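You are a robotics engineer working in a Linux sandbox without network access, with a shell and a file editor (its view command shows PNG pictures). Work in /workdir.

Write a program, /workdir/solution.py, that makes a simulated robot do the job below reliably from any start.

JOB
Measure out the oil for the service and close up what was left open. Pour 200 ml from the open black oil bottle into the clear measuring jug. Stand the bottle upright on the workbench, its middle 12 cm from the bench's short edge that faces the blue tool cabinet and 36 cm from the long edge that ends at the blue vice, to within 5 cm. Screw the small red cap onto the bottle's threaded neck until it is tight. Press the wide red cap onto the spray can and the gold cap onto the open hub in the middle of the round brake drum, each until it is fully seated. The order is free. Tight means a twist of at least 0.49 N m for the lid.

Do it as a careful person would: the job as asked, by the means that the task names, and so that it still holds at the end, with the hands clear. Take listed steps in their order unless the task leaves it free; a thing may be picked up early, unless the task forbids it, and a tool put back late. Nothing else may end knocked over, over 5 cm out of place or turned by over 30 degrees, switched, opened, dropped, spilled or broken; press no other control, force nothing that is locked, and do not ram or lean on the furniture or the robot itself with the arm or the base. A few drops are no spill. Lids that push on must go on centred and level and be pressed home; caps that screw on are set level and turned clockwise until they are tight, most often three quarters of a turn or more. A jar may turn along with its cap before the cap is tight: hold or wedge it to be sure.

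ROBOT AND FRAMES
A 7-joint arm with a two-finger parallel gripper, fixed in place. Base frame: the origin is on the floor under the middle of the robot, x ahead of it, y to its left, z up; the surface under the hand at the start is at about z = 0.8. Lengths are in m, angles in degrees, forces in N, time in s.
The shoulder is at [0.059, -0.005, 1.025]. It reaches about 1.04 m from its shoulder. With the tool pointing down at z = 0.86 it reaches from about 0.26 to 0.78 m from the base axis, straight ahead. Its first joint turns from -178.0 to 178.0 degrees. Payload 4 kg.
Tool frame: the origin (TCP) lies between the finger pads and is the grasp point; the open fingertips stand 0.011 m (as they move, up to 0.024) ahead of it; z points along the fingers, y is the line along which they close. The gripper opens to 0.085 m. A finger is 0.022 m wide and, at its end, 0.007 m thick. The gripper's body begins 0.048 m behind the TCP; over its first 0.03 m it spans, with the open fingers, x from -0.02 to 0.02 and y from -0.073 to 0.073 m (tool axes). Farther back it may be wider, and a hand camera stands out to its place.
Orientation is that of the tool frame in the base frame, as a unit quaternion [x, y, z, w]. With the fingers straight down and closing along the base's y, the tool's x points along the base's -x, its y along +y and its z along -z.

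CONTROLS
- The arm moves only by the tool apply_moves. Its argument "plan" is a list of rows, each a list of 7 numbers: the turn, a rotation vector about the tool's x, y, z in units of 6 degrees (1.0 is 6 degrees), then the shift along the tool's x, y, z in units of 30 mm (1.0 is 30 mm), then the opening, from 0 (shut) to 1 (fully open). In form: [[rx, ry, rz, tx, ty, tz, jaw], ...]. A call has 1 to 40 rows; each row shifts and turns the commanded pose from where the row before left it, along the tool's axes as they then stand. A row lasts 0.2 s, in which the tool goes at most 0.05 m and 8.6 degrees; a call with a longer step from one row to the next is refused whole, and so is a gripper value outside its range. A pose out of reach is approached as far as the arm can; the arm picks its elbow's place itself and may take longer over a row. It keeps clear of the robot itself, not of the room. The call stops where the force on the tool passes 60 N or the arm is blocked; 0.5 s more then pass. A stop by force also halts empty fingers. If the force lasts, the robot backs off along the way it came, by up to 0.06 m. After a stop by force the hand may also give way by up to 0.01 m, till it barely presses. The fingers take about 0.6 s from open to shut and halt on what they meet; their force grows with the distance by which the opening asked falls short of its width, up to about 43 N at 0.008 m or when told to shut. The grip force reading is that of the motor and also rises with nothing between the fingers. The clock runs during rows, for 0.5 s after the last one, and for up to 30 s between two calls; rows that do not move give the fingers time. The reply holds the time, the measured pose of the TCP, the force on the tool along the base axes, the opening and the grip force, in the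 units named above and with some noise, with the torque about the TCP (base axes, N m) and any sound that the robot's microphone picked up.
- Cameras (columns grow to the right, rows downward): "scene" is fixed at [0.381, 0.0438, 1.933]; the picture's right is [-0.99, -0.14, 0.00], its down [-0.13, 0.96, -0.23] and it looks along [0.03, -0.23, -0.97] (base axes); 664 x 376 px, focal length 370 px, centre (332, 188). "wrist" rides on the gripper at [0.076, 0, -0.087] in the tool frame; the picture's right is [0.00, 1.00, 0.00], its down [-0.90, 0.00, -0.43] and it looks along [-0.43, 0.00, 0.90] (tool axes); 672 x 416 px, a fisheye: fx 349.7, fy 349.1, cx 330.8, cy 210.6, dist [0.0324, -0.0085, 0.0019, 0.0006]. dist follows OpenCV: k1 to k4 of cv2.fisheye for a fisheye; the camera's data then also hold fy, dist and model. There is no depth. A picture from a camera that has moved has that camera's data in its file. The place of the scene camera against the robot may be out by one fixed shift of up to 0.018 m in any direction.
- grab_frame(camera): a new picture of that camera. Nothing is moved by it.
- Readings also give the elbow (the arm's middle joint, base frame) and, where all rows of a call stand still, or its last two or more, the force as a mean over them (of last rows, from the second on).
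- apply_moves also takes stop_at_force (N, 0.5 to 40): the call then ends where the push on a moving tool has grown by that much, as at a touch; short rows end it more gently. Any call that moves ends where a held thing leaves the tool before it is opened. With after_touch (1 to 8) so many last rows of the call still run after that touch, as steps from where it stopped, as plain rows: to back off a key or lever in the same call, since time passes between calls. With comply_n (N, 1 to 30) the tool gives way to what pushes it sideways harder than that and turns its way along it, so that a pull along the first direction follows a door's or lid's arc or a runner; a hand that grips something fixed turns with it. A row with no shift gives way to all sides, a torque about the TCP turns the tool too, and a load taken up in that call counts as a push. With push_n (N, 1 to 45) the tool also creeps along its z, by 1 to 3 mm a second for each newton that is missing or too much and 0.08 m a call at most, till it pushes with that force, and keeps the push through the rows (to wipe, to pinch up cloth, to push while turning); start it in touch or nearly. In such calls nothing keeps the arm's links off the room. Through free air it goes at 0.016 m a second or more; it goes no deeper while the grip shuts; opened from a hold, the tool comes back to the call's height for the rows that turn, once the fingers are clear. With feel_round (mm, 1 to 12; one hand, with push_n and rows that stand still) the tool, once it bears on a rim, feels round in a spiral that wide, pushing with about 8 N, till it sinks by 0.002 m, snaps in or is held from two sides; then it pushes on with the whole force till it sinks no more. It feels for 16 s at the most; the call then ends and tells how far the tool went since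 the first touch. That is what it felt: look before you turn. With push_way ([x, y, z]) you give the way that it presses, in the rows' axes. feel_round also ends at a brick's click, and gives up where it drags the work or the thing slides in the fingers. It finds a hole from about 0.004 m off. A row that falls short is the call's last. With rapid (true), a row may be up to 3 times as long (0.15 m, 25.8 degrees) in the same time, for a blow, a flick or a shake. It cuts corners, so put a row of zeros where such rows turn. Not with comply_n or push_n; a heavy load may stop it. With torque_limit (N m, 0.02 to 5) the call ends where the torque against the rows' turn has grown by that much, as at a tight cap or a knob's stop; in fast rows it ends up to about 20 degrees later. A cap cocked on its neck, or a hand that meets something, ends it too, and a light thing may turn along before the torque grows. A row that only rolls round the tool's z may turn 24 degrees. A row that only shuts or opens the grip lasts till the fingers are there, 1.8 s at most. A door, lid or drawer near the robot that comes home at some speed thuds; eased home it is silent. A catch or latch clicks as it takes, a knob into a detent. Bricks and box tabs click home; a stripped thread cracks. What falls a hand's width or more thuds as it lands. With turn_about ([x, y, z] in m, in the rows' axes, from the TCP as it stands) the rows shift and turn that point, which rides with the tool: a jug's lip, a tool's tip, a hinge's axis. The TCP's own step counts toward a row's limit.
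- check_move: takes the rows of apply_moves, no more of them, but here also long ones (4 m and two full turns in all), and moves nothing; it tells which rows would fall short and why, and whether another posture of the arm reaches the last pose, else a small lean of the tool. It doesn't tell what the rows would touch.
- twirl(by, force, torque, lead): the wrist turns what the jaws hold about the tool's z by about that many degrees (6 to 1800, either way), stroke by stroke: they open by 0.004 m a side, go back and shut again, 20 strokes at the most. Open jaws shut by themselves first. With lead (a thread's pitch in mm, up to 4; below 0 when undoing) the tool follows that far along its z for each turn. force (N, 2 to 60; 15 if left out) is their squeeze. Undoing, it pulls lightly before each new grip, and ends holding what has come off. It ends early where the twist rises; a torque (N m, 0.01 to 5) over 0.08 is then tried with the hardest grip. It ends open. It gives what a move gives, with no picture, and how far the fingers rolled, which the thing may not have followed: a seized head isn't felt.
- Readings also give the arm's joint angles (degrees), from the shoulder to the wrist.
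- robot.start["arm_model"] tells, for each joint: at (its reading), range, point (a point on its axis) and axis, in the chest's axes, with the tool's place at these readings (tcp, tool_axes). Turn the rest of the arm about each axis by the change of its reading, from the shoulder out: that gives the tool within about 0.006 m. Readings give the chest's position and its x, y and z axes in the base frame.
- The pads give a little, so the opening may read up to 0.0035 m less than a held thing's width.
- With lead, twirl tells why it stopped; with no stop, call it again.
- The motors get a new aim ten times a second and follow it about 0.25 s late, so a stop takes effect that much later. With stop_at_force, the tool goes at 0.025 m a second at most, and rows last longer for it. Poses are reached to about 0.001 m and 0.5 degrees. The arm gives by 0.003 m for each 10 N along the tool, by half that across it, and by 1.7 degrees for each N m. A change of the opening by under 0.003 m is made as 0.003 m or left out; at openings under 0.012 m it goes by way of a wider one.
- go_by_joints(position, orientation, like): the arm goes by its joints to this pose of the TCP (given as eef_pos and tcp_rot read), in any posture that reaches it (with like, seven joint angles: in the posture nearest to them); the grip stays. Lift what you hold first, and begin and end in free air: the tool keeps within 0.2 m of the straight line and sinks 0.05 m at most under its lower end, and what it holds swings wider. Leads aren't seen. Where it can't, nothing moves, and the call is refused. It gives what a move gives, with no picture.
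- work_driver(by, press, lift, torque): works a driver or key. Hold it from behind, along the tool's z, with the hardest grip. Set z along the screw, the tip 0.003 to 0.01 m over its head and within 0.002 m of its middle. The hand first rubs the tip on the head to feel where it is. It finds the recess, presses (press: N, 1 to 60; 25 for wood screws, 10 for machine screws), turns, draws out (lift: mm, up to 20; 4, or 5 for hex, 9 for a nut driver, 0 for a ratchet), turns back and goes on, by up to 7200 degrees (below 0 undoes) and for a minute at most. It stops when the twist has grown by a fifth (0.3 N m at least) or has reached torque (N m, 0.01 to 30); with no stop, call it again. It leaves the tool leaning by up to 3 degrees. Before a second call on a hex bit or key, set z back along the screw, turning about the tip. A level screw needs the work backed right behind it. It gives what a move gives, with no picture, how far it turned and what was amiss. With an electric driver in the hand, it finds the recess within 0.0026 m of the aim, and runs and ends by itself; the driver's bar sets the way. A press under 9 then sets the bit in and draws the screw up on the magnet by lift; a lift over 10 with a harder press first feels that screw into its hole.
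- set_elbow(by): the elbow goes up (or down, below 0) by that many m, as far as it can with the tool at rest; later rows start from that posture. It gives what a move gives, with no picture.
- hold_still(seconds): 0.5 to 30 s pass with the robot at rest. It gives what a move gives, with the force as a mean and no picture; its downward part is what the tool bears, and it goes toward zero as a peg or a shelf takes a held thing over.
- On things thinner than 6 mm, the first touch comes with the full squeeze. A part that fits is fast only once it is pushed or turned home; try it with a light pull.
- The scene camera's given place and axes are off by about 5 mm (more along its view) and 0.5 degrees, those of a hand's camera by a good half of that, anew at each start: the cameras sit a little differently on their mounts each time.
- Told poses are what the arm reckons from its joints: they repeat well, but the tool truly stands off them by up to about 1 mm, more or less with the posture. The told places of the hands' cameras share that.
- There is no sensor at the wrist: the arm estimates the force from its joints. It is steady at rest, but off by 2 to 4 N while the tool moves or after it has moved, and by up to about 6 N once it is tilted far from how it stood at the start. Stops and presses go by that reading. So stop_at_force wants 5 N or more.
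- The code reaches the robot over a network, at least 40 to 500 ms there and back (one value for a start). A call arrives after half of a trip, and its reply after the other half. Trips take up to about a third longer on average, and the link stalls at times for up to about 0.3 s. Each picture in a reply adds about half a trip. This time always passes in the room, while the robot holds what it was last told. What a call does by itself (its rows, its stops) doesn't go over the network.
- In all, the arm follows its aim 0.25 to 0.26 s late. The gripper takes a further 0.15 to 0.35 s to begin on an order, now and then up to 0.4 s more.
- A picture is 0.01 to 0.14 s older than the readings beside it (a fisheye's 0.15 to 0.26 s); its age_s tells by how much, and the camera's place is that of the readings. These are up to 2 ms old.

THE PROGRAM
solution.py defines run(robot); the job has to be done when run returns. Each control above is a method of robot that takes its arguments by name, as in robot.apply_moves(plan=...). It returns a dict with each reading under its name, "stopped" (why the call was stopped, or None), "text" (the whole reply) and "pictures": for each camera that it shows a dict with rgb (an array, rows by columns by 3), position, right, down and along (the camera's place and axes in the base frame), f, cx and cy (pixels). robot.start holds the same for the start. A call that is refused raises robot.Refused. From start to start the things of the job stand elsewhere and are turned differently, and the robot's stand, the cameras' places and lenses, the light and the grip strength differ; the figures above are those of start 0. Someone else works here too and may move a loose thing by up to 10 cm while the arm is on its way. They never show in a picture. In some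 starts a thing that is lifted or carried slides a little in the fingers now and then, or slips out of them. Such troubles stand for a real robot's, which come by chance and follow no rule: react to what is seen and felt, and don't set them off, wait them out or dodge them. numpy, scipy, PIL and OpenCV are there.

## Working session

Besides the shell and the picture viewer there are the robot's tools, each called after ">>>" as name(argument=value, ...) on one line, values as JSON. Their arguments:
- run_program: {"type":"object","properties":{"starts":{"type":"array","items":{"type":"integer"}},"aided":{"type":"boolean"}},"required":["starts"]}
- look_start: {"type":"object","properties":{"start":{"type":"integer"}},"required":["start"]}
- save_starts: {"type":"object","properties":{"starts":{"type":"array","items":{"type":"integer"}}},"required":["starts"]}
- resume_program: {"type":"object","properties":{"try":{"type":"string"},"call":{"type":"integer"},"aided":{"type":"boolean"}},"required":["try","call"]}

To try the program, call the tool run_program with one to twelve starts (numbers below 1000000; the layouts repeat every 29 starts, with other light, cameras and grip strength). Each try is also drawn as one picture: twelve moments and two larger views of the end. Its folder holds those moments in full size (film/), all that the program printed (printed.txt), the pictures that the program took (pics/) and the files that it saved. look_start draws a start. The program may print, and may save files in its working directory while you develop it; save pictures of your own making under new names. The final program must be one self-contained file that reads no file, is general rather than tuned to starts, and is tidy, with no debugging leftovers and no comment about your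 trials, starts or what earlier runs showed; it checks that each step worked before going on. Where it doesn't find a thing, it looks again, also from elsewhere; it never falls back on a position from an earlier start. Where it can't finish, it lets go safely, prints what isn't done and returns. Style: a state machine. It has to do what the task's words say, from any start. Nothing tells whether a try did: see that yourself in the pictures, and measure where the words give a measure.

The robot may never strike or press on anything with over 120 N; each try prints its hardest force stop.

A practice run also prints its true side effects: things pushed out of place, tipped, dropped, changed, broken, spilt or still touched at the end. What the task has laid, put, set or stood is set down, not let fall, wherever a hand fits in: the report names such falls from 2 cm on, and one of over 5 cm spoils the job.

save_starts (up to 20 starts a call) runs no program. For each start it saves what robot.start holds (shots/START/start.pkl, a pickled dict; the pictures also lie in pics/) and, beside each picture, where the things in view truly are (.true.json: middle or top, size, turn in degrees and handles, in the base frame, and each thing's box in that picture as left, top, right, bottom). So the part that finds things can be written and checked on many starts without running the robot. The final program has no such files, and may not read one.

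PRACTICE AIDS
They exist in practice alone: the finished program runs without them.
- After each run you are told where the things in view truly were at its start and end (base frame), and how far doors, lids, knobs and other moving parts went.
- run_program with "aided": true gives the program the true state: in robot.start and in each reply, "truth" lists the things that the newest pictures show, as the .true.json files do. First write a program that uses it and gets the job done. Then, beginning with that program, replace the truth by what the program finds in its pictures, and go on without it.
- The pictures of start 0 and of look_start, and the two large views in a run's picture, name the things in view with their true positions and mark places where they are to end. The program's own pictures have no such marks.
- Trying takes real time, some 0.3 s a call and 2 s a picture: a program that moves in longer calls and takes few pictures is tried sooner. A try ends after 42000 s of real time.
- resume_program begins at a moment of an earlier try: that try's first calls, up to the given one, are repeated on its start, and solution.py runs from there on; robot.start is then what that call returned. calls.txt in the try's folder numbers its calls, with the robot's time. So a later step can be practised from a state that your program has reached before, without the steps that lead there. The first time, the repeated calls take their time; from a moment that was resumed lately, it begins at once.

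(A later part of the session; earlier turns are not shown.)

```bash
cd /workdir; sed -n 316,445p dev/p6_job.py
```

```text
        self.seated.add(self.duty)
        if "snap" not in self.arm.sounds:
            return self.press_cap
        self.todo.remove(self.duty)
        return self.choose

    def press_cap(self):
        """Presses the cap home from above with the shut fingertips."""
        arm, name = self.arm, self.duty
        top = self.eye.place_of(name) + SHAPES[name].height * UP
        choices = [(azimuth, lean) for azimuth in AROUND for lean in (0, 15, 25, 35, 45)]
        paths = []
        for azimuth, lean in choices:
            rot = leaning(azimuth, lean)
            tool = top - rot @ [-0.011 * min(1, lean / 10), 0, fingertip(0.01)], rot
            paths.append([raised(tool, 0.06), raised(tool, 0.006), raised(tool, -0.01)])
        path = paths[arm.reach(paths, [lean / 60 for _, lean in choices], skip=(name, CAPS[name].seat))]
        arm.grip(0)
        arm.trace([path[1]], 0.02)
        for force in (15, 25, 35, 45):
            if "snap" not in arm.sounds:
                arm.press(force, 12)
        arm.withdraw(0.06)
        arm.grip(OPEN)
        if "snap" not in arm.sounds:
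            raise Trouble("the %s did not snap home" % name)
        return self.check_cap

    def run_down(self):
        """Turns the small cap down its thread, until the bottle goes round with it."""
        arm, eye = self.arm, self.eye
        for _ in range(4):
            before = eye.things["bottle"]
            arm.roll([10] * 29, push_n=CAPS["small cap"].push)
            view = eye.past_load(eye.snap())
            guesses = [(before[0], turn(UP, yaw)) for yaw in range(0, 180, 20)]
            pose, quality = best_fit(SHAPES["bottle"], [view], guesses, level_spread(0.008, 12))
            if quality < SHAPES["bottle"].sure:
                raise Trouble("the bottle does not show under the hand")
            eye.note("bottle", pose)
            if abs(wrapped(azimuth_of(pose[1][:, 0]) - azimuth_of(before[1][:, 0]), 180)) > 8:
                self.let_go()
                arm.withdraw(0.05)
                return self.wedge
            arm.grip(0.06)
            arm.withdraw(0.0)
            arm.roll([-20] * 14 + [-10])
            arm.grip(0)
        raise Trouble("the small cap does not take the thread")

    def wedge(self):
        """Carries the bottle by its cap to the vice, whose back keeps it from turning, and tightens the cap there."""
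        arm, eye = self.arm, self.eye
        start, vice = eye.look_at("bottle"), eye.things["vice"]
        back = (start[0] if apart(start[0], self.goal()) < 0.025 else self.goal()), start[1]
        grips = [raised(top_grip("small cap", end, 0), CAPS["small cap"].home - 0.008) for end in (0, 180)]
        paths, costs, choices = [], [], []
        for grip in grips:
            for yaw in (90, -90):
                for lift, aside in ((0.022, 0.02), (0.022, 0.035), (0.022, 0.005), (0.05, 0.02), (0.1, 0.02)):
                    end = chain(vice, (WEDGE_FROM_VICE, turn(UP, yaw)))
                    near = end[0] + vice[1] @ [-aside, 0, 0], end[1]
                    far = near[0] + vice[1] @ [0, -0.07, 0], end[1]
                    way = [start, *line(start, far, count=5), *line(far, near, count=2), *line(near, far, count=2),
                           *line(far, back, count=5)]
                    way = [chain(raised(pose, lift), grip) for pose in way]
                    paths.append([raised(way[0], 0.03), *way[:8], rolled(way[7], 50), *way[7:]])
                    costs.append(20 * lift)
                    choices.append((grip, chain(end, grip)))
        index = arm.reach(paths, costs, skip=("bottle", "bench"), load=as_load("bottle", undo(grips[0])),
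                          laden=set(range(1, 18)) - {9}, wanted=0.015, least=0.002)
        path, (grip, snug) = paths[index], choices[index]
        if arm.touch(chain(start, grip), 10):
            raise Trouble("the hand met something on its way to the small cap")
        arm.grip(0)
        self.hold("bottle", undo(grip))
        self.check_hold("small cap", HOLDS["small cap"])
        arm.trace(path[1:9], 0.015, 5)
        self.watch_load("bottle")
        if np.linalg.norm(eye.held["bottle"][0] - undo(grip)[0]) > 0.008:
            raise Trouble("the bottle has slid in the fingers")
        tight = self.tighten(snug, vice[1])
        self.hold("bottle", rolled(eye.held["bottle"], facing(path[8][1]) - facing(arm.rot)))
        arm.trace([(path[12][0], arm.rot), *path[12:]], 0.012, 4)
        self.watch_load("bottle")
        self.set_down("bottle", standing(undo(eye.held["bottle"]), back[0], facing(arm.rot)))
        arm.withdraw(0.08)
        if not tight:
            raise Trouble("the small cap did not come tight")
        self.todo.remove("small cap")
        return self.choose

    # States: the bottle and the oil

    def check_bottle(self):
        if apart(self.eye.look_at("bottle")[0], self.goal()) > 0.038:
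            return self.take_bottle
        self.todo.remove("bottle")
        return self.choose

    def take_bottle(self):
        self.count("take " + self.duty, 10, "the bottle has been taken up too often")
        bottle = self.eye.look_at("bottle")
        poses, prices = self.goal_poses()
        grips, costs = [], []
        for pitch in (12, 20, 28, 36):
            grip = side_grip(0, pitch)
            load = as_load("bottle", undo(grip))
            onward = self.arm.price(ways_down(poses, grip), prices, skip=("bottle", "bench"), load=load, laden=range(3))
            if self.duty == "oil":
                pours = ways_to_pour(self.eye.place_of("jug"), grip)[:2]
                onward += self.arm.price(*pours, skip=("bottle",), load=load, wanted=0.02)
            grips += [grip, side_grip(180, pitch)]
            costs += [onward + abs(pitch - 22) / 40] * 2
        if self.price_of_taking("bottle", bottle, grips, costs, 0.02) == np.inf and self.moves["bottle"] < 3:
            poses = [(bottle[0] + share * (self.goal() - bottle[0]), bottle[1] @ turn(UP, yaw))
                     for share in (0.4, 1) for yaw in range(-90, 91, 30)]
            self.shift("bottle", poses, [self.price_of_taking("bottle", pose, grips, costs, 0.02) for pose in poses])
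            return self.take_bottle
        self.take("bottle", grips, costs, SIDE_HOLD, 0.02)
        return self.find_jug if self.duty == "oil" else self.stand_bottle

    def find_jug(self):
        """With the bottle upright in the hand, looks where the jug stands."""
        arm, eye = self.arm, self.eye
        grip, jug = undo(eye.held["bottle"]), eye.place_of("jug")
        paths, costs = [], []
        for azimuth in AROUND:
            for height in (0.05, 0.11, 0.17):
                for column in (125, 537):
```

```bash
cd /workdir; cat dev/p4_find.py
```

```text
def ring(radius, height, count=48):
    return circle(radius, count) + height * UP


def oblong(length, width, corner, height, middle=0.0):
    """A level rectangle with round corners."""
    points = circle(corner, 32) @ turn(UP, 360 / 64)
    return points + np.sign(points) * [length / 2 - corner, width / 2 - corner, 0] + [middle, 0, height]


def lathed(*profile):
    return np.concatenate([ring(radius, height) for radius, height in profile])


class Shape:
    """The looks of a thing, about the middle of its foot.

    parts are convex clouds of points; rims are closed edges that show from above; cues are what singles it out
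    on the bench: (map, height, inner radius, outer radius, weight); sure is the least fit that is believed.
    """

    def __init__(self, sure, height, parts, rims=(), cues=(), colour=None):
        self.sure, self.height = sure, height
        self.parts, self.rims, self.cues, self.colour = parts, list(rims), cues, colour
        self.radius = max((np.abs(part[:, 1]).max() for part in parts), default=0)

    def hulls(self, view, pose):
        pixels = [view.pixel(part @ pose[1].T + pose[0]).astype(np.float32) for part in self.parts]
        corners = [cv2.convexHull(uv, returnPoints=False)[:, 0] for uv in pixels]
        return [(part[i], uv[i]) for part, uv, i in zip(self.parts, pixels, corners)]

    def outline(self, view, pose):
        """Points along the edges: where they are, their normals in the picture, which are contour, which are seen."""
        hulls = self.hulls(view, pose)
        found = []
        for k, loop in enumerate([hull[0] for hull in hulls] + self.rims):
            loop = np.concatenate([loop, loop[:1]])
            steps = np.linalg.norm(np.diff(view.pixel(loop @ pose[1].T + pose[0]), axis=0), axis=1)
            way = np.concatenate([[0], np.cumsum(steps)])
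            marks = np.linspace(0, way[-1], int(np.clip(way[-1] / 4, 16, 100)), endpoint=False)
            points, ahead, behind = (np.stack([np.interp(marks + shift, way, c, period=way[-1]) for c in loop.T], 1)
                                     for shift in (0, 1.5, -1.5))
            uv, a, b = (view.pixel(x @ pose[1].T + pose[0]) for x in (points, ahead, behind))
            outer = np.ones(len(uv), bool)
            for j, (_, other) in enumerate(hulls):
                if j != k < len(hulls):
                    outer &= [cv2.pointPolygonTest(other, point, False) < 0 for point in uv.tolist()]
            normals = unit((a - b) @ [[0, -1], [1, 0]] + 1e-9)
            seen = sample(view.free, uv[None])[0] > 0.99
            found.append([part[outer] for part in (points, normals, np.full(len(uv), k < len(hulls)), seen)])
        return [np.concatenate(part) for part in zip(*found)]


SHAPES = {
    "small cap": Shape(
        0.7, 0.022, [lathed((0.0197, 0), (0.0197, 0.0195), (0.0185, 0.021))], [],
        [("red", 0.012, 0, 0.018, 1), ("red", 0.012, 0.03, 0.038, -2), ("edge", 0.018, 0.018, 0.023, 0.5)], "red"),
    "wide cap": Shape(
        0.7, 0.046, [lathed((0.0322, 0), (0.0317, 0.042), (0.0287, 0.045))], [],
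        [("red", 0.023, 0.018, 0.032, 1), ("red", 0.023, 0.056, 0.066, -1), ("edge", 0.04, 0.03, 0.036, 0.5)], "red"),
    "gold cap": Shape(
        0.58, 0.03, [lathed((0.024, 0), (0.028, 0.0095), (0.028, 0.012), (0.022, 0.0272), (0.01, 0.03))], [],
        [("gold", 0.012, 0, 0.028, 1.5), ("gold", 0.012, 0.04, 0.05, -1.5), ("edge", 0.012, 0.026, 0.031, 0.5)],
        "gold"),
    "drum": Shape(
        0.4, 0.068, [lathed((0.0933, 0), (0.0933, 0.0076), (0.0866, 0.0465), (0.0851, 0.0485))],
        [ring(0.0291, 0.0677), ring(0.0237, 0.0677)],
        [("rust", 0.048, 0.068, 0.082, 1), ("rust", 0.048, 0, 0.04, -1), ("edge", 0.048, 0.083, 0.089, 0.5)]),
    "can": Shape(
        0.3, 0.161, [lathed((0.0323, 0), (0.0321, 0.1265), (0.0245, 0.1426), (0.016, 0.149))],
        [ring(0.0319, 0.1265), ring(0.016, 0.149)],
        [("edge", 0.127, 0.029, 0.035, 1), ("edge", 0.149, 0.013, 0.019, 0.5), ("red", 0.004, 0.026, 0.035, 0.6),
         ("red", 0.04, 0, 0.028, -0.5), ("bench", 0.127, 0, 0.028, -0.5), ("dark", 0.127, 0, 0.028, -0.5),
         ("red", 0.127, 0, 0.028, -0.5)]),
    "jug": Shape(
        0.26, 0.145, [lathed((0.0507, 0.002), (0.056, 0.14), (0.0592, 0.144))],
        [ring(0.0592, 0.144), ring(0.0478, 0.0044)],
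        [("edge", 0.144, 0.056, 0.062, 1.5), ("edge", 0.004, 0.045, 0.052, 1.5), ("dark", 0.127, 0, 0.04, -0.5),
         ("red", 0.127, 0, 0.04, -1)]),
    "bottle": Shape(
        0.55, 0.223,
        [np.concatenate([oblong(0.1095, 0.046, 0.0186, 0), oblong(0.1175, 0.054, 0.0186, 0.008),
                         oblong(0.1175, 0.054, 0.0186, 0.147), oblong(0.1017, 0.0524, 0.0242, 0.1626),
                         ring(0.0185, 0.194)]), lathed((0.0165, 0.194), (0.0165, 0.21))], [],
        [("dark", 0.16, 0, 0.026, 0.6), ("dark", 0.2, 0, 0.016, 0.4), ("bench", 0.012, 0, 0.026, -0.5),
         ("bench", 0.09, 0, 0.026, -0.5), ("dark", 0.16, 0.075, 0.09, -0.6), ("dark", 0.012, 0.075, 0.09, -0.3)],
        "dark"),
    "handle": Shape(
        0.1, 0.145, [np.concatenate([oblong(0.035, 0.017, 0.002, h, 0.078) for h in (0.124, 0.131)]),
                     np.concatenate([oblong(0.011, 0.017, 0.002, h, 0.0955) for h in (0.031, 0.124)])],
        [np.array([[-0.0713 + 0.0203 * abs(k), 0.03 * k, 0.144] for k in (-1, 0, 1, 0)])]),
    "vice": Shape(
        0.55, 0.125, [np.concatenate([oblong(0.13, 0.17, 0.022, h) for h in (0, 0.014)]),
                     np.concatenate([oblong(0.054, 0.142, 0.003, h, 0.0565) for h in (0.082, 0.125)])], [],
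        [("blue", 0.04, 0, 0.05, 1), ("blue", 0.0, 0.1, 0.14, -1), ("blue", 0.127, 0, 0.05, 0.3)], "blue"),
    "corner": Shape(0.3, 0, [], [np.outer(np.abs(np.linspace(-0.6, 0.6, 61)), way) for way in ((-1, 0, 0), (0, -1, 0))]),
}

# The bottle as it shows from close by, when it is held from one end.
BOTTLE_IN_HAND = Shape(
    0.55, 0.223,
    [np.concatenate([oblong(0.1175, 0.057, 0.0186, 0.008), oblong(0.1187, 0.0537, 0.0197, 0.147),
                     oblong(0.0994, 0.053, 0.0265, 0.156), oblong(0.0631, 0.046, 0.0223, 0.166)]),
     np.concatenate([oblong(0.0631, 0.046, 0.0223, 0.166), oblong(0.0714, 0.0432, 0.0216, 0.177),
                     oblong(0.0531, 0.0437, 0.0218, 0.186), ring(0.0165, 0.1976)]),
     lathed((0.0165, 0.1976), (0.0164, 0.21))], [ring(0.0164, 0.21)])
# The rim of each cap's top, which shows from close by.
TOP_RIMS = {"gold cap": ring(0.022, 0.0272), "wide cap": ring(0.03, 0.0445), "small cap": ring(0.019, 0.0205)}
CAP_ON_BOTTLE = 0.205 * UP, LEVEL


def resting(name, middle, tilt, yaw):
    """The pose of a thing that stands (tilt 0), lies with its top toward the yaw (90) or stands on its top (180)."""
    half, rot = SHAPES[name].height / 2, turn(UP, yaw) @ turn([0, 1, 0], tilt)
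    return at(middle, SHAPES[name].radius if tilt % 180 else half) - half * rot[:, 2], rot


def middle_of(name, pose):
    return pose[0] + SHAPES[name].height / 2 * pose[1][:, 2]


def tilt_of(pose):
    """The tilt of the resting pose that is nearest to this one."""
    return 90 * round(slant(pose) / 90)


def settled(name, pose):
    """The resting pose on the bench that is nearest to this one."""
    middle, tilt = resting(name, middle_of(name, pose), tilt_of(pose), 0), tilt_of(pose)
    rot = turn(np.cross(UP, pose[1][:, 2]) + 1e-12, tilt - slant(pose)) @ pose[1]
    return middle_of(name, middle) - SHAPES[name].height / 2 * rot[:, 2], rot


class Chart:
    """Views laid over one another on level planes, where what lies at a plane's height comes out sharp."""

    def __init__(self, views, centre, half):
        self.views, self.grid = views, Grid(centre, half, 0.003)
        self.pixels = {}

    def layer(self, kind, height):
        """The sum of a map over the views, and the number of views that see each cell."""
        if height not in self.pixels:
            points = self.grid.points(height)
            self.pixels[height] = [view.pixel(points).astype(np.float32) for view in self.views]
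        total = count = 0
        for view, uv in zip(self.views, self.pixels[height]):
            free = cv2.erode(sample(view.free, uv), np.ones((3, 3)))
            if kind == "edge":
                total = total + edge_map(sample(view.colours, uv)) * free[..., None]
            else:
                total = total + sample(view.maps[kind], uv) * free
            count = count + free
        return total, count

    def response(self, cues):
        score = 0
        for kind, height, inner, outer, weight in cues:
            offsets = Grid((0, 0), outer, self.grid.cell).points(0)
            radius, angle = np.hypot(offsets[..., 0], offsets[..., 1]), np.arctan2(offsets[..., 1], offsets[..., 0])
            kernel = np.float32((radius >= inner) & (radius <= outer))
            kernel /= kernel.sum()
            total, count = self.layer(kind, height)
            if kind == "edge":
                total = sum(cv2.filter2D(total[..., k], -1, kernel * wave(2 * angle))
                            for k, wave in enumerate((np.cos, np.sin)))
            else:
                total = cv2.filter2D(total, -1, kernel)
            score = score + weight * total / np.maximum(cv2.filter2D(count, -1, kernel), min(1.5, len(self.views) * 0.7))
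        return score

    def candidates(self, shape, allowed, count=4):
        """The likeliest places of a thing, with their scores."""
        xy = self.grid.points(0)[..., :2]
        score = np.where(allowed(xy), self.response(shape.cues), -9)
        for _ in range(count):
            place, value = self.grid.peak(score)
            score[np.linalg.norm(xy - place, axis=-1) < 0.045] = -9
            yield place, value


def fit(shape, views, pose, spread, rounds=5, frame=LEVEL):
    """Moves a pose (foot, axes) until the shape's edges lie on those of the views. Gives the pose and how well.

    spread tells how far the pose may be off along and about the axes of frame.
    """
    random = np.random.default_rng(0)
    outlines = [shape.outline(view, pose) for view in views]
    whole = np.mean([len(seen) for *_, seen in outlines])
    evidence = max(sum(seen.sum() for *_, seen in outlines), (0.45 if len(views) == 1 else 1.2) * whole)
    outlines = [[part[seen] for part in parts] for *parts, seen in outlines]
    pivot = shape.height / 2 * UP

    def moved(changes):
        rot = Rotation.from_rotvec(changes[:, 3:] @ frame.T, degrees=True).as_matrix() @ pose[1]
        return pose[0] + changes[:, :3] @ frame.T + pose[1] @ pivot - rot @ pivot, rot

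    def scores(changes):
        p, rot = moved(changes)
        total = np.zeros(len(changes))
        for view, (points, normals, contour) in zip(views, outlines):
            if len(points):
                uv = view.pixel(p[:, None] + points @ rot.transpose(0, 2, 1))
                wave = np.stack([normals[:, 0] ** 2 - normals[:, 1] ** 2, 2 * normals.prod(1)], 1)
                total += (sample(view.edges, uv) * wave).sum((1, 2))
                if shape.colour:
                    inside, outside = (sample(view.maps[shape.colour], uv + side * normals) for side in (-3, 3))
                    total += 0.5 * (inside - outside) @ contour
        return total / evidence

    best = np.zeros(6)
    changes = random.uniform(-1, 1, (300, 6)) * spread
    for _ in range(rounds):
        changes[0] = best
        values = scores(changes)
        elite = changes[np.argsort(-values)[:10]]
        best = elite[0]
        changes = best + random.normal(0, 0.45, (100, 10)) @ (elite - elite.mean(0))
    p, rot = moved(best[None])
    return (p[0], rot[0]), float(values.max())


def level_spread(shift, spin=0.0):
    return np.array([shift, shift, 0, 0, 0, spin])


def best_fit(shape, views, poses, spread, frame=LEVEL):
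    """The best fit from several first guesses."""
    pose = max((fit(shape, views, pose, spread, 3, frame) for pose in poses), key=lambda result: result[1])[0]
    return fit(shape, views, fit(shape, views, pose, spread / 2, 5, frame)[0], spread / 5, 5, frame)


def locate(name, chart, allowed, tilts=(0,)):
    """Where a thing rests within the allowed area, at one of these tilts: (pose, how well it fits)."""
    found = []
    for place, likely in chart.candidates(SHAPES[name], allowed):
        for tilt in tilts:
            if name == "vice":
                yaws, spread = azimuth_of(-place) + np.arange(-75, 76, 25), level_spread(0.035, 14)
            elif name == "bottle":
                yaws, spread = range(0, 180, 30), level_spread(0.02, 17)
            else:
                yaws, spread = (range(0, 360, 30), level_spread(0.012, 17)) if tilt == 90 else ([0], level_spread(0.007))
            pose, quality = best_fit(SHAPES[name], chart.views, [resting(name, place, tilt, yaw) for yaw in yaws], spread)
            quality *= bool(allowed(middle_of(name, pose)[:2]))
            found.append((quality + 0.5 * likely, pose, quality))
    return max(found, key=lambda result: result[0])[1:]


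def locate_astray(name, views, near, top):
    """Where a cap is caught around a place and up to a height, at whatever tilt: (pose, how well it fits)."""
    shape, chart = SHAPES[name], Chart(views, near, 0.2)
    within = np.linalg.norm(chart.grid.points(0)[..., :2] - near[:2], axis=-1) < 0.14
    places = []
    for height in np.arange(0.025, top, 0.012):
        cues = [(shape.colour, height, 0, 0.7 * shape.radius, 1), (shape.colour, height, 1.5 * shape.radius, 0.06, -1)]
        place, likely = chart.grid.peak(np.where(within, chart.response(cues), -9))
        places.append((likely, at(place, height)))
    middle = max(places, key=lambda place: place[0])[1]
    turns = [turn(UP, yaw) @ turn([0, 1, 0], tilt) for tilt in (15, 55, 90, 125, 165) for yaw in range(0, 360, 45)]
    rimmed = Shape(shape.sure, shape.height, shape.parts, colour=shape.colour)
    (foot, rot), quality = best_fit(rimmed, views, [(middle - shape.height / 2 * rot[:, 2], rot) for rot in turns],
                                    np.array([0.008, 0.008, 0.008, 20, 20, 20]))
    return (foot, turn(UP, azimuth_of(rot[:, 2])) @ turn([0, 1, 0], slant((foot, rot)))), quality


def shows_hollow(name, view, pose):
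    """Whether a standing cap shows its inside, which lies in shade, rather than its top."""
    top = at(pose[0], SHAPES[name].height)
    away, radius = azimuth_of(top - view.place), 0.95 * TOP_RIMS[name][:, 0].max()
    far_half = top + [[share * radius * heading(away + aside) for aside in range(-75, 76, 15)]
                      for share in (0.5, 0.7, 0.85)]
    around = view.pixel(Grid(top, 0.15, 0.005).points(0))
    bench = sample(view.rgb[..., 0], around)[sample(view.maps["bench"], around) > 0.5]
    return len(bench) > 50 and np.percentile(sample(view.rgb[..., 0], view.pixel(far_half)), 25) < 0.92 * np.median(bench)


# The heights of the jug's floor, and of where the oil's band seems to begin.
JUG_FLOOR, BAND_FOOT = 0.0031, 0.001


def jug_radius(height):
    return 0.0466 + 0.072 * height


def jug_millilitres(level):
    return 1e6 * np.pi / (3 * 0.072) * (jug_radius(level) ** 3 - jug_radius(JUG_FLOOR) ** 3)


def read_oil(view, jug):
    """The millilitres in the jug, from the amber band that the oil makes on its near wall; None if none shows."""
    heights = np.arange(-0.012, 0.065, 0.0002)
    ways = np.array([heading(azimuth_of(view.place - jug) + aside) for aside in range(-45, 46)])
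    rgb = sample(view.rgb, view.pixel(jug + jug_radius(heights)[:, None, None] * ways + heights[:, None, None] * UP))
    glare = ndimage.maximum_filter1d((rgb[40:240, :, 0] > 248).mean(0), 5)
    colours = np.log(rgb[:, glare <= np.percentile(glare, 30) + 0.02] + 10)
    red, amber = (ndimage.gaussian_filter1d(np.median(colours[..., 0] - colours[..., k], 1), 4) for k in (1, 2))
    rising = int(np.argmax(np.diff(amber[:110])))
    bare, full = amber[:rising + 1].min(), amber[rising:rising + 60].max()
    falling = rising + 20 + np.flatnonzero(red[rising + 20:] < red[rising:-20] - 0.045)
    if full - bare < 0.08 or not len(falling):
        return None
    low = heights[np.flatnonzero(amber[:rising + 60] < bare + 0.2 * (full - bare))[-1]]
    camera = view.place[2] - BENCH_Z
    level = (heights[falling[0]] - low) * camera / (camera - low) + BAND_FOOT
    return jug_millilitres(level) if abs(low) < 0.008 and level > JUG_FLOOR else None
```

```bash
cd /workdir; cat dev/p1_geometry.py dev/p2_motion.py
```

```text
"""Service job at the workbench: measure out 200 ml of oil, stand the bottle at its place, fit three caps.

The job is a state machine (class Job). Below it lie a motion layer (Kinematics, Room, Arm) and a vision layer
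(View, Eye and the find_* / fit_* functions). Lengths are in m, angles in degrees, joint angles in radians.
"""
from collections import Counter, namedtuple
from copy import copy

import cv2
import numpy as np
from scipy import ndimage, optimize
from scipy.spatial.transform import Rotation

UP = np.array([0.0, 0.0, 1.0])
LEVEL = np.eye(3)
BENCH_Z = 0.8


class Trouble(Exception):
    """A step did not work out; the state machine decides how to go on."""


# ---------------------------------------------------------------------------------------------------- geometry

def unit(v):
    v = np.asarray(v, float)
    return v / np.linalg.norm(v, axis=-1, keepdims=True)


def turn(axis, degrees):
    return Rotation.from_rotvec(unit(axis) * np.radians(degrees)).as_matrix()


def heading(azimuth):
    return np.array([np.cos(np.radians(azimuth)), np.sin(np.radians(azimuth)), 0.0])


def azimuth_of(v):
    return float(np.degrees(np.arctan2(v[1], v[0])))


def at(xy, height):
    """The point that lies this high over the bench."""
    return np.array([xy[0], xy[1], BENCH_Z + height])


def leaning(azimuth, lean):
    """Tool axes with the fingers leaning from straight down toward the azimuth, the camera on that side."""
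    return turn(UP, azimuth) @ turn([0, 1, 0], -lean) @ np.diag([1.0, -1.0, -1.0])


def facing(rot):
    """The azimuth that leaning() takes for these tool axes."""
    return azimuth_of(rot[:, 1]) + 90


def wrapped(degrees, period=360):
    return (degrees + period / 2) % period - period / 2


def angle_between(a, b):
    return float(np.degrees(Rotation.from_matrix(a.T @ b).magnitude()))


def chain(outer, inner):
    """A pose (place, axes) that is given in the frame of another pose."""
    return outer[0] + outer[1] @ inner[0], outer[1] @ inner[1]


def undo(pose):
    return -pose[1].T @ pose[0], pose[1].T


def raised(pose, by):
    return pose[0] + by * UP, pose[1]


def backed(pose, by):
    return pose[0] - by * pose[1][:, 2], pose[1]


def rolled(pose, by):
    return pose[0], pose[1] @ turn(UP, by)


def slant(pose):
    """The angle between a pose's z axis and that of its frame."""
    return float(np.degrees(np.arccos(np.clip(pose[1][2, 2], -1, 1))))


def apart(a, b):
    """The level distance of two places."""
    return float(np.linalg.norm(np.asarray(a)[:2] - np.asarray(b)[:2]))


def line(start, end, step=0.03, swing=6.0, count=None):
    """Evenly spaced poses from one pose (left out) to another."""
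    (p0, r0), (p1, r1) = start, end
    spin = Rotation.from_matrix(r0.T @ r1).as_rotvec()
    n = count or max(1, int(np.ceil(max(np.linalg.norm(p1 - p0) / step, np.degrees(np.linalg.norm(spin)) / swing))))
    return [(p0 + (p1 - p0) * k / n, r0 @ Rotation.from_rotvec(spin * k / n).as_matrix()) for k in range(1, n + 1)]


def circle(radius, count=72):
    a = np.linspace(0, 2 * np.pi, count, endpoint=False)
    return radius * np.stack([np.cos(a), np.sin(a), 0 * a], 1)


# ------------------------------------------------------------------------------------------------------ motion

def mirrored(balls):
    return [(x, s * y, z, r) for x, y, z, r in balls for s in ((1, -1) if y else (1,))]


# The hand as balls (x, y, z, radius) in the tool frame. A load's balls also have their kilograms.
FINGER_BALLS = np.array(mirrored([(0, 0.046, 0.002, 0.011), (0, 0.048, -0.018, 0.013)]))
HAND_BALLS = np.array(mirrored([
    (0, 0.055, -0.045, 0.02), (0, 0.055, -0.075, 0.02), (0, 0.05, -0.1, 0.018), (0, 0.02, -0.078, 0.028),
    (0, 0, -0.115, 0.04), (0, 0, -0.15, 0.04), (0, 0, -0.19, 0.04), (0, 0, -0.23, 0.042), (0, 0, -0.27, 0.047),
    (0.083, 0, -0.104, 0.022), (0.062, 0.03, -0.156, 0.025), (0.062, 0, -0.156, 0.025),
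    (-0.038, 0, -0.105, 0.022), (-0.038, 0, -0.125, 0.022)]))
NO_LOAD = np.zeros((0, 5))
# The post on the robot's stand, and the head that it carries.
POST_XY, POST_RADIUS = np.array([-0.04, 0.17]), 0.025
HEAD_AT, HEAD_RADIUS = np.array([-0.04, 0.17, 1.5]), 0.075
# The arm's kilograms, lumped at elbow, wrist and TCP, and the kg m that the shoulder holds up.
ARM_MASSES, SHOULDER_BEARS = np.array([1.83, 2.2, 1.2]), 3.6


def placed(balls, tcp, tool):
    """The centres of the tool frame's balls at each of a batch of poses."""
    return tcp[:, None] + balls[:, :3] @ tool.transpose(0, 2, 1)


def post_gap(centres, radii):
    """Least distance of the balls from the post, its head, and the unseen room behind the robot."""
    post = np.linalg.norm(centres[..., :2] - POST_XY, axis=-1) - POST_RADIUS
    head = np.linalg.norm(centres - HEAD_AT, axis=-1) - HEAD_RADIUS
    return np.minimum(np.minimum(post, head) - radii, centres[..., 0] + 0.25).min(-1, initial=1)


class Kinematics:
    """Forward and inverse kinematics for whole batches of postures."""

    def __init__(self, start):
        model = start["arm_model"]
        axes, origin = np.array(start["chest axes"]).T, np.array(start["chest position"])
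        self.rest = np.radians(model["at"])
        self.low, self.high = np.radians(model["range"]).T
        self.points = np.array(model["point"]) @ axes.T + origin
        self.axes = unit(np.array(model["axis"]) @ axes.T)
        self.tcp = axes @ np.array(model["tcp"]) + origin
        self.tool = Rotation.from_matrix(axes @ np.array(model["tool_axes"]).T).as_matrix()
        self.cross = np.array([np.cross(np.eye(3), a) for a in self.axes])

    def forward(self, q):
        """TCP, tool axes, joint points and joint axes of each posture."""
        change = np.atleast_2d(q) - self.rest
        rot, shift = np.tile(np.eye(3), (len(change), 1, 1)), np.zeros((len(change), 3))
        points, axes = np.empty((2, len(change), 7, 3))
        for i, k in enumerate(self.cross):
            points[:, i], axes[:, i] = rot @ self.points[i] + shift, rot @ self.axes[i]
            a = change[:, i, None, None]
            rot = rot @ (np.eye(3) + np.sin(a) * k + (1 - np.cos(a)) * (k @ k))
            shift = points[:, i] - rot @ self.points[i]
        return rot @ self.tcp + shift, rot @ self.tool, points, axes

    def inverse(self, p, rot, q, rounds=40):
        """Postures that reach the poses with the elbow swung as in the seeds q, and whether each one does."""
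        q = np.array(np.atleast_2d(q), float)
        swing = q[:, 2].copy()
        for k in range(rounds + 1):
            tcp, tool, points, axes = self.forward(q)
            spin = Rotation.from_matrix(rot @ tool.transpose(0, 2, 1)).as_rotvec()
            error = np.concatenate([p - tcp, 0.3 * spin], 1)
            if k == rounds:
                return q, np.linalg.norm(error, axis=1) < 0.001
            jac = np.concatenate([np.cross(axes, tcp[:, None] - points), 0.3 * axes], 2).transpose(0, 2, 1)
            damping = (1e-4 + 0.05 * (error ** 2).sum(1))[:, None, None] * np.eye(6)
            inverse = np.linalg.solve(jac @ jac.transpose(0, 2, 1) + damping, jac).transpose(0, 2, 1)
            step = (inverse @ error[..., None])[..., 0]
            if k < rounds - 4:
                ease = np.maximum(0, self.low + 0.3 - q) - np.maximum(0, q - self.high + 0.3)
                ease[:, 2] += 0.3 * (swing - q[:, 2])
                step += ease - (inverse @ (jac @ ease[..., None]))[..., 0]
            step /= np.maximum(1, np.abs(step).max(1) / 0.4)[:, None]
            q = np.clip(q + step, self.low + 0.04, self.high - 0.04)

    def in_reach(self, p, rot):
        """Whether the wrist's middle lies within the arm's length of the shoulder at these poses."""
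        shoulder, elbow, wrist = self.points[[1, 3, 5]]
        length = np.linalg.norm(elbow - shoulder) + np.linalg.norm(wrist - elbow)
        return np.linalg.norm(p + rot @ ((wrist - self.tcp) @ self.tool) - shoulder, axis=-1) < length + 0.01

    def strain(self, q):
        """How awkward postures are: joints near their ends, the elbow swung out or behind the shoulder."""
        near = np.maximum(0, 0.35 - np.minimum(q - self.low, self.high - q))
        return 12 * (near ** 2).sum(-1) + 0.5 * q[..., 2] ** 2 + np.minimum(0, q[..., 1] + 0.3) ** 2

    def seeds(self, p):
        facing = np.arctan2(p[1], p[0] - self.points[0, 0])
        wrists = [(0, 0.9, 0, 0), (0, -0.7, 0, 0), (0, 0.9, 2, 0), (0, 0.9, -2, 0)]
        wrists += [(s * 1.5, b * 1.2, -s * b * 1.2, s * b * 0.6) for s in (1, -1) for b in (1, -1)]
        return np.array([[facing + aside + 0.7 * q3, 0.5, q3, 1.7, q5, q6, q7]
                         for q5, q6, q7, aside in wrists for q3 in (0, 0.7, -0.7)])


class Room:
    """What the arm has to keep clear of: upright things of known shape, and mapped clutter of known height."""

    def __init__(self):
        self.things = {}
        self.layers = []

    def put(self, name, *posts):
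        """Each post is (end, other end, radius, height): a rounded upright slab on the bench."""
        self.things[name] = posts

    def gap(self, centres, radii, skip=()):
        """Least distance of the balls (last axis) from the bench and from what stands on it."""
        xy, z = centres[..., :2], centres[..., 2]
        walls = [(grid.read(distance, xy), height) for grid, distance, height in self.layers]
        for name, posts in self.things.items():
            for a, b, radius, height in posts if name not in skip else ():
                along = np.clip((xy - a) @ (b - a) / max((b - a) @ (b - a), 1e-9), 0, 1)
                walls.append((np.linalg.norm(xy - a - along[..., None] * (b - a), axis=-1) - radius, height))
        least = z - (0 if "bench" in skip else BENCH_Z)
        for aside, height in walls:
            above = z - BENCH_Z - height
            outside = np.hypot(np.maximum(aside, 0), np.maximum(above, 0))
            least = np.minimum(least, outside + np.minimum(np.maximum(aside, above), 0))
        return (least - radii).min(-1, initial=1)


class Arm:
    """Plans and makes moves, and keeps the newest readings."""

    def __init__(self, robot, room):
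        self.robot, self.room = robot, room
        self.kin = Kinematics(robot.start)
        self.reply = robot.start
        self.sounds = ""
        self.jaw = 1.0
        self.load = NO_LOAD
        self.random = np.random.default_rng(0)

    @property
    def p(self):
        return np.array(self.reply["eef_pos"])

    @property
    def rot(self):
        return Rotation.from_quat(self.reply["tcp_rot"]).as_matrix()

    @property
    def pose(self):
        return self.p, self.rot

    @property
    def q(self):
        return np.radians(self.reply["joint angles"])

    @property
    def width(self):
        return self.reply["gripper_width"]

    def grips(self):
        """Whether something is squeezed between the fingers."""
        return self.reply["grasp_force"] > 4 and self.width > 0.012

    # Planning

    def hand_gap(self, tcp, tool, skip, load):
        """Least distance of the hand and its load from the room. Only fingers and load may skip the bench."""
        parts = (HAND_BALLS, set(skip) - {"bench"}), (FINGER_BALLS, skip), (load, skip)
        return np.min([self.room.gap(placed(balls, tcp, tool), balls[..., 3], free) for balls, free in parts], 0)

    def arm_gap(self, q, skip, load):
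        """Least distance of the arm from the room, of arm, hand and load from the robot itself, and from sagging."""
        tcp, tool, points, _ = self.kin.forward(q)
        share = np.linspace(0, 1, 7)[:, None]
        upper = points[:, 1, None] * (1 - share) + points[:, 3, None] * share
        lower = points[:, 3, None] * (1 - share) + points[:, 5, None] * share
        links = np.concatenate([upper[:, 2:], lower], 1)
        trunk = np.concatenate([upper[:, :5], points[:, 1, None] - np.outer([0.08, 0.16, 0.24], UP)], 1)
        gaps = [self.room.gap(links, 0.06, set(skip) - {"bench"}), post_gap(links, 0.06)]
        for balls in (HAND_BALLS, FINGER_BALLS, load):
            centres = placed(balls, tcp, tool)
            own = np.linalg.norm(centres[:, :, None] - trunk[:, None], axis=-1).min(2) - balls[..., 3] - 0.065
            gaps += [own.min(1, initial=1), post_gap(centres, balls[..., 3])]
        masses = np.concatenate([ARM_MASSES, load[:, 4]])
        levers = np.concatenate([points[:, [3, 5]], tcp[:, None], placed(load, tcp, tool)], 1) - points[:, 1, None]
        gaps.append((SHOULDER_BEARS - np.linalg.norm(masses @ levers[..., :2], axis=1)) / masses.sum())
        return np.min(gaps, 0)

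    def clearance(self, q):
        return np.minimum(self.hand_gap(*self.kin.forward(q)[:2], (), self.load), self.arm_gap(q, (), self.load))

    def postures(self, places, axes):
        """All postures found for each pose: their joint angles and the index of their pose."""
        seeds = np.array([self.kin.seeds(p) for p in places])
        index = np.repeat(np.arange(len(places)), seeds.shape[1])
        q, reached = self.kin.inverse(places[index], axes[index], seeds.reshape(-1, 7))
        fresh = np.zeros(len(q), bool)
        fresh[np.unique(np.column_stack([index, np.round(q * 2)]), axis=0, return_index=True)[1]] = True
        return q[reached & fresh], index[reached & fresh]

    def options(self, paths, costs=0.0, skip=(), load=None, laden=range(99), here=False, wanted=0.03, least=0.008):
        """Ways to follow equally long paths of poses, best first: (cost, index of the path, first posture).

        The load is in the hand at the poses that laden names. With here, all begin in the arm's present posture.
        """
        places, axes = (np.array([[pose[part] for pose in path] for path in paths]) for part in (0, 1))
        loads = [(self.load if load is None else load) if k in laden else NO_LOAD for k in range(len(paths[0]))]
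        gap = np.min([self.hand_gap(places[:, k], axes[:, k], skip, balls) for k, balls in enumerate(loads)], 0)
        index = np.flatnonzero((gap > least) & self.kin.in_reach(places, axes).all(1))
        q = np.tile(self.q, (len(index), 1))
        if len(index) and not here:
            q, among = self.postures(places[index, 0], axes[index, 0])
            index = index[among]
        first, strain, gap = q, np.zeros(len(q)), gap[index]
        for k, balls in enumerate(loads):
            if not len(q):
                return []
            after, reached = self.kin.inverse(places[index, k], axes[index, k], q, 10)
            gap = np.minimum(gap, self.arm_gap(after, skip, balls))
            strain = np.maximum(strain, self.kin.strain(after))
            good = reached & (gap > least) & (np.abs(after - q).max(1) < 1.0)
            q, index, first, strain, gap = after[good], index[good], first[good], strain[good], gap[good]
        cost = strain + 2 * (np.maximum(0, wanted - gap) / wanted) ** 2 + 0.08 * np.abs(first - self.q).sum(1)
        cost += np.broadcast_to(costs, len(paths))[index]
        return [(cost[i], index[i], first[i]) for i in np.argsort(cost) if cost[i] < np.inf]

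    def price(self, paths, costs=0.0, **limits):
        """The cost of the best way to follow one of these paths."""
        return min((option[0] for option in self.options(paths, costs, **limits)), default=np.inf)

    def route(self, goal, upright=None):
        """Postures to pass on the way to a goal. An upright axis of the tool frame stays near the vertical."""
        start = self.q
        share = np.linspace(0, 1, 25)[:, None, None]
        ends = self.clearance(np.array([start, goal])) - 0.003

        def passable(near, far, gap):
            q = (near * (1 - share) + far * share).reshape(-1, 7)
            tcp, tool = self.kin.forward(q)[:2]
            away = np.linalg.norm(tcp - self.kin.forward(near)[0], axis=1)
            good = self.clearance(q) > np.minimum(0.035, gap + 0.15 * away)
            if upright is not None:
                good &= (tool @ upright)[:, 2] > np.cos(np.radians(28))
            return good.reshape(len(share), -1).all(0)

        half = ((start + goal) / 2)[None]
        if passable(start, half, ends[0])[0] and passable(goal, half, ends[1])[0]:
            return [goal]
        for spread in (0.2, 0.35, 0.5, 0.7, 1.0):
            mix = self.random.uniform(0, 1, (300, 1))
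            vias = start * mix + goal * (1 - mix) + self.random.normal(0, spread, (300, 7)) * [1, 1, 0.3, 1, 1, 1, 1]
            vias = np.clip(vias, self.kin.low + 0.15, self.kin.high - 0.15)
            vias = vias[self.clearance(vias) > 0.04]
            for end, gap in zip((start, goal), ends):
                vias = vias[passable(end, vias, gap)] if len(vias) else vias
            if len(vias):
                length = np.linalg.norm(vias - start, axis=1) + np.linalg.norm(vias - goal, axis=1)
                return [vias[np.argmin(length + self.kin.strain(vias))], goal]
        return None

    def hops(self, start, end):
        """A straight way in joint space, cut into pieces along which the tool goes nearly straight."""
        tcp = self.kin.forward(np.linspace(start, end, 9))[0]
        if np.linalg.norm(tcp - np.linspace(tcp[0], tcp[-1], 9), axis=1).max() < 0.04:
            return [end]
        return self.hops(start, (start + end) / 2) + self.hops((start + end) / 2, end)

    # Moving

    def call(self, control, **arguments):
        """Works one of the robot's controls. Tells whether it ran to its end."""
        self.reply = control(**arguments)
        self.sounds += "".join(text for text in self.reply["text"].splitlines() if text.startswith("heard"))
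        return not self.reply["stopped"]

    def travel(self, goal, upright=None):
        """Goes to a posture by the joints. Tells whether it got there."""
        way = self.route(goal, upright)
        if way is None:
            return False
        for a, b in zip([self.q] + way, way):
            for q in self.hops(a, b):
                tcp, tool = self.kin.forward(q)[:2]
                try:
                    arrived = self.call(self.robot.go_by_joints, position=tcp[0].tolist(), like=np.degrees(q).tolist(),
                                        orientation=Rotation.from_matrix(tool[0]).as_quat().tolist())
                except self.robot.Refused:
                    return False
                if not arrived:
                    raise Trouble("the arm was stopped on its way: " + self.reply["stopped"])
        return True

    def rise(self, by):
        """Lifts the hand straight up, if it can."""
        path = [raised(self.pose, by * share) for share in (0.5, 1)]
        if self.options([path], here=True, least=min(0, self.clearance(self.q[None])[0]) - 0.005):
            self.trace(path, 0.02)

    def reach(self, paths, costs=0.0, upright=None, **limits):
        """Goes to the beginning of the best of several paths and tells which one that is."""
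        options = self.options(paths, costs, **limits)
        for count in (2, 4, 8, 16) if options else ():
            for _, index, q in options[:count]:
                if self.travel(q, upright):
                    return index
            self.rise(0.06)
        raise Trouble("no way found for the arm")

    def follow(self, poses, step, swing, **options):
        """Straight moves through these poses. Tells whether the tool got to the last."""
        poses = [pose for a, b in zip([self.pose] + poses, poses) for pose in line(a, b, step, swing)]
        rows = []
        for (p0, r0), (p1, r1) in zip([self.pose] + poses, poses):
            spin = Rotation.from_matrix(r0.T @ r1).as_rotvec(degrees=True)
            rows.append([*(spin / 6).tolist(), *(r0.T @ (p1 - p0) / 0.03).tolist(), self.jaw])
        for k in range(0, len(rows), 40):
            p, rot = poses[k:k + 40][-1]
            if not self.call(self.robot.apply_moves, plan=rows[k:k + 40], **options):
                return False
            if np.linalg.norm(self.p - p) > 0.025 or angle_between(self.rot, rot) > 6:
                return False
        return True

    def trace(self, poses, step=0.03, swing=6.0):
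        if not self.follow(poses, step, swing):
            raise Trouble("a move fell short: %s" % (self.reply["stopped"] or "out of reach"))

    def withdraw(self, by):
        """Takes the push off the tool, which has given way to it, and lifts it."""
        clear = raised(self.pose, by)
        self.follow([clear], 0.02, 6)
        self.trace([clear], 0.02)

    def touch(self, pose, force):
        """Creeps toward a pose until something is felt. Tells whether something was."""
        return not self.follow([pose], 0.005, 3, stop_at_force=force)

    def press(self, force, rows, **options):
        """Pushes down with a force. The arm gives way inward as it does, and is led that way so as not to shove."""
        way = unit(-UP - 0.25 * heading(azimuth_of(self.p))) if not options else -UP
        self.call(self.robot.apply_moves, plan=[[0, 0, 0, 0, 0, 0, self.jaw]] * rows, push_n=force,
                  push_way=(way @ self.rot).tolist(), **options)

    def roll(self, turns, **options):
        """Turns the tool about its own axis, clockwise from above, by so many degrees a row."""
        if not self.call(self.robot.apply_moves, plan=[[0, 0, by / 6, 0, 0, 0, self.jaw] for by in turns], **options):
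            raise Trouble("a turn was stopped: " + self.reply["stopped"])

    def grip(self, width):
        self.jaw = float(np.clip(width / 0.085, 0, 1))
        self.call(self.robot.apply_moves, plan=[[0, 0, 0, 0, 0, 0, self.jaw]])

    def wait(self, seconds=0.5):
        """Rests, and gives the mean force on the tool."""
        self.call(self.robot.hold_still, seconds=seconds)
        return np.array(self.reply["mean force"])
```

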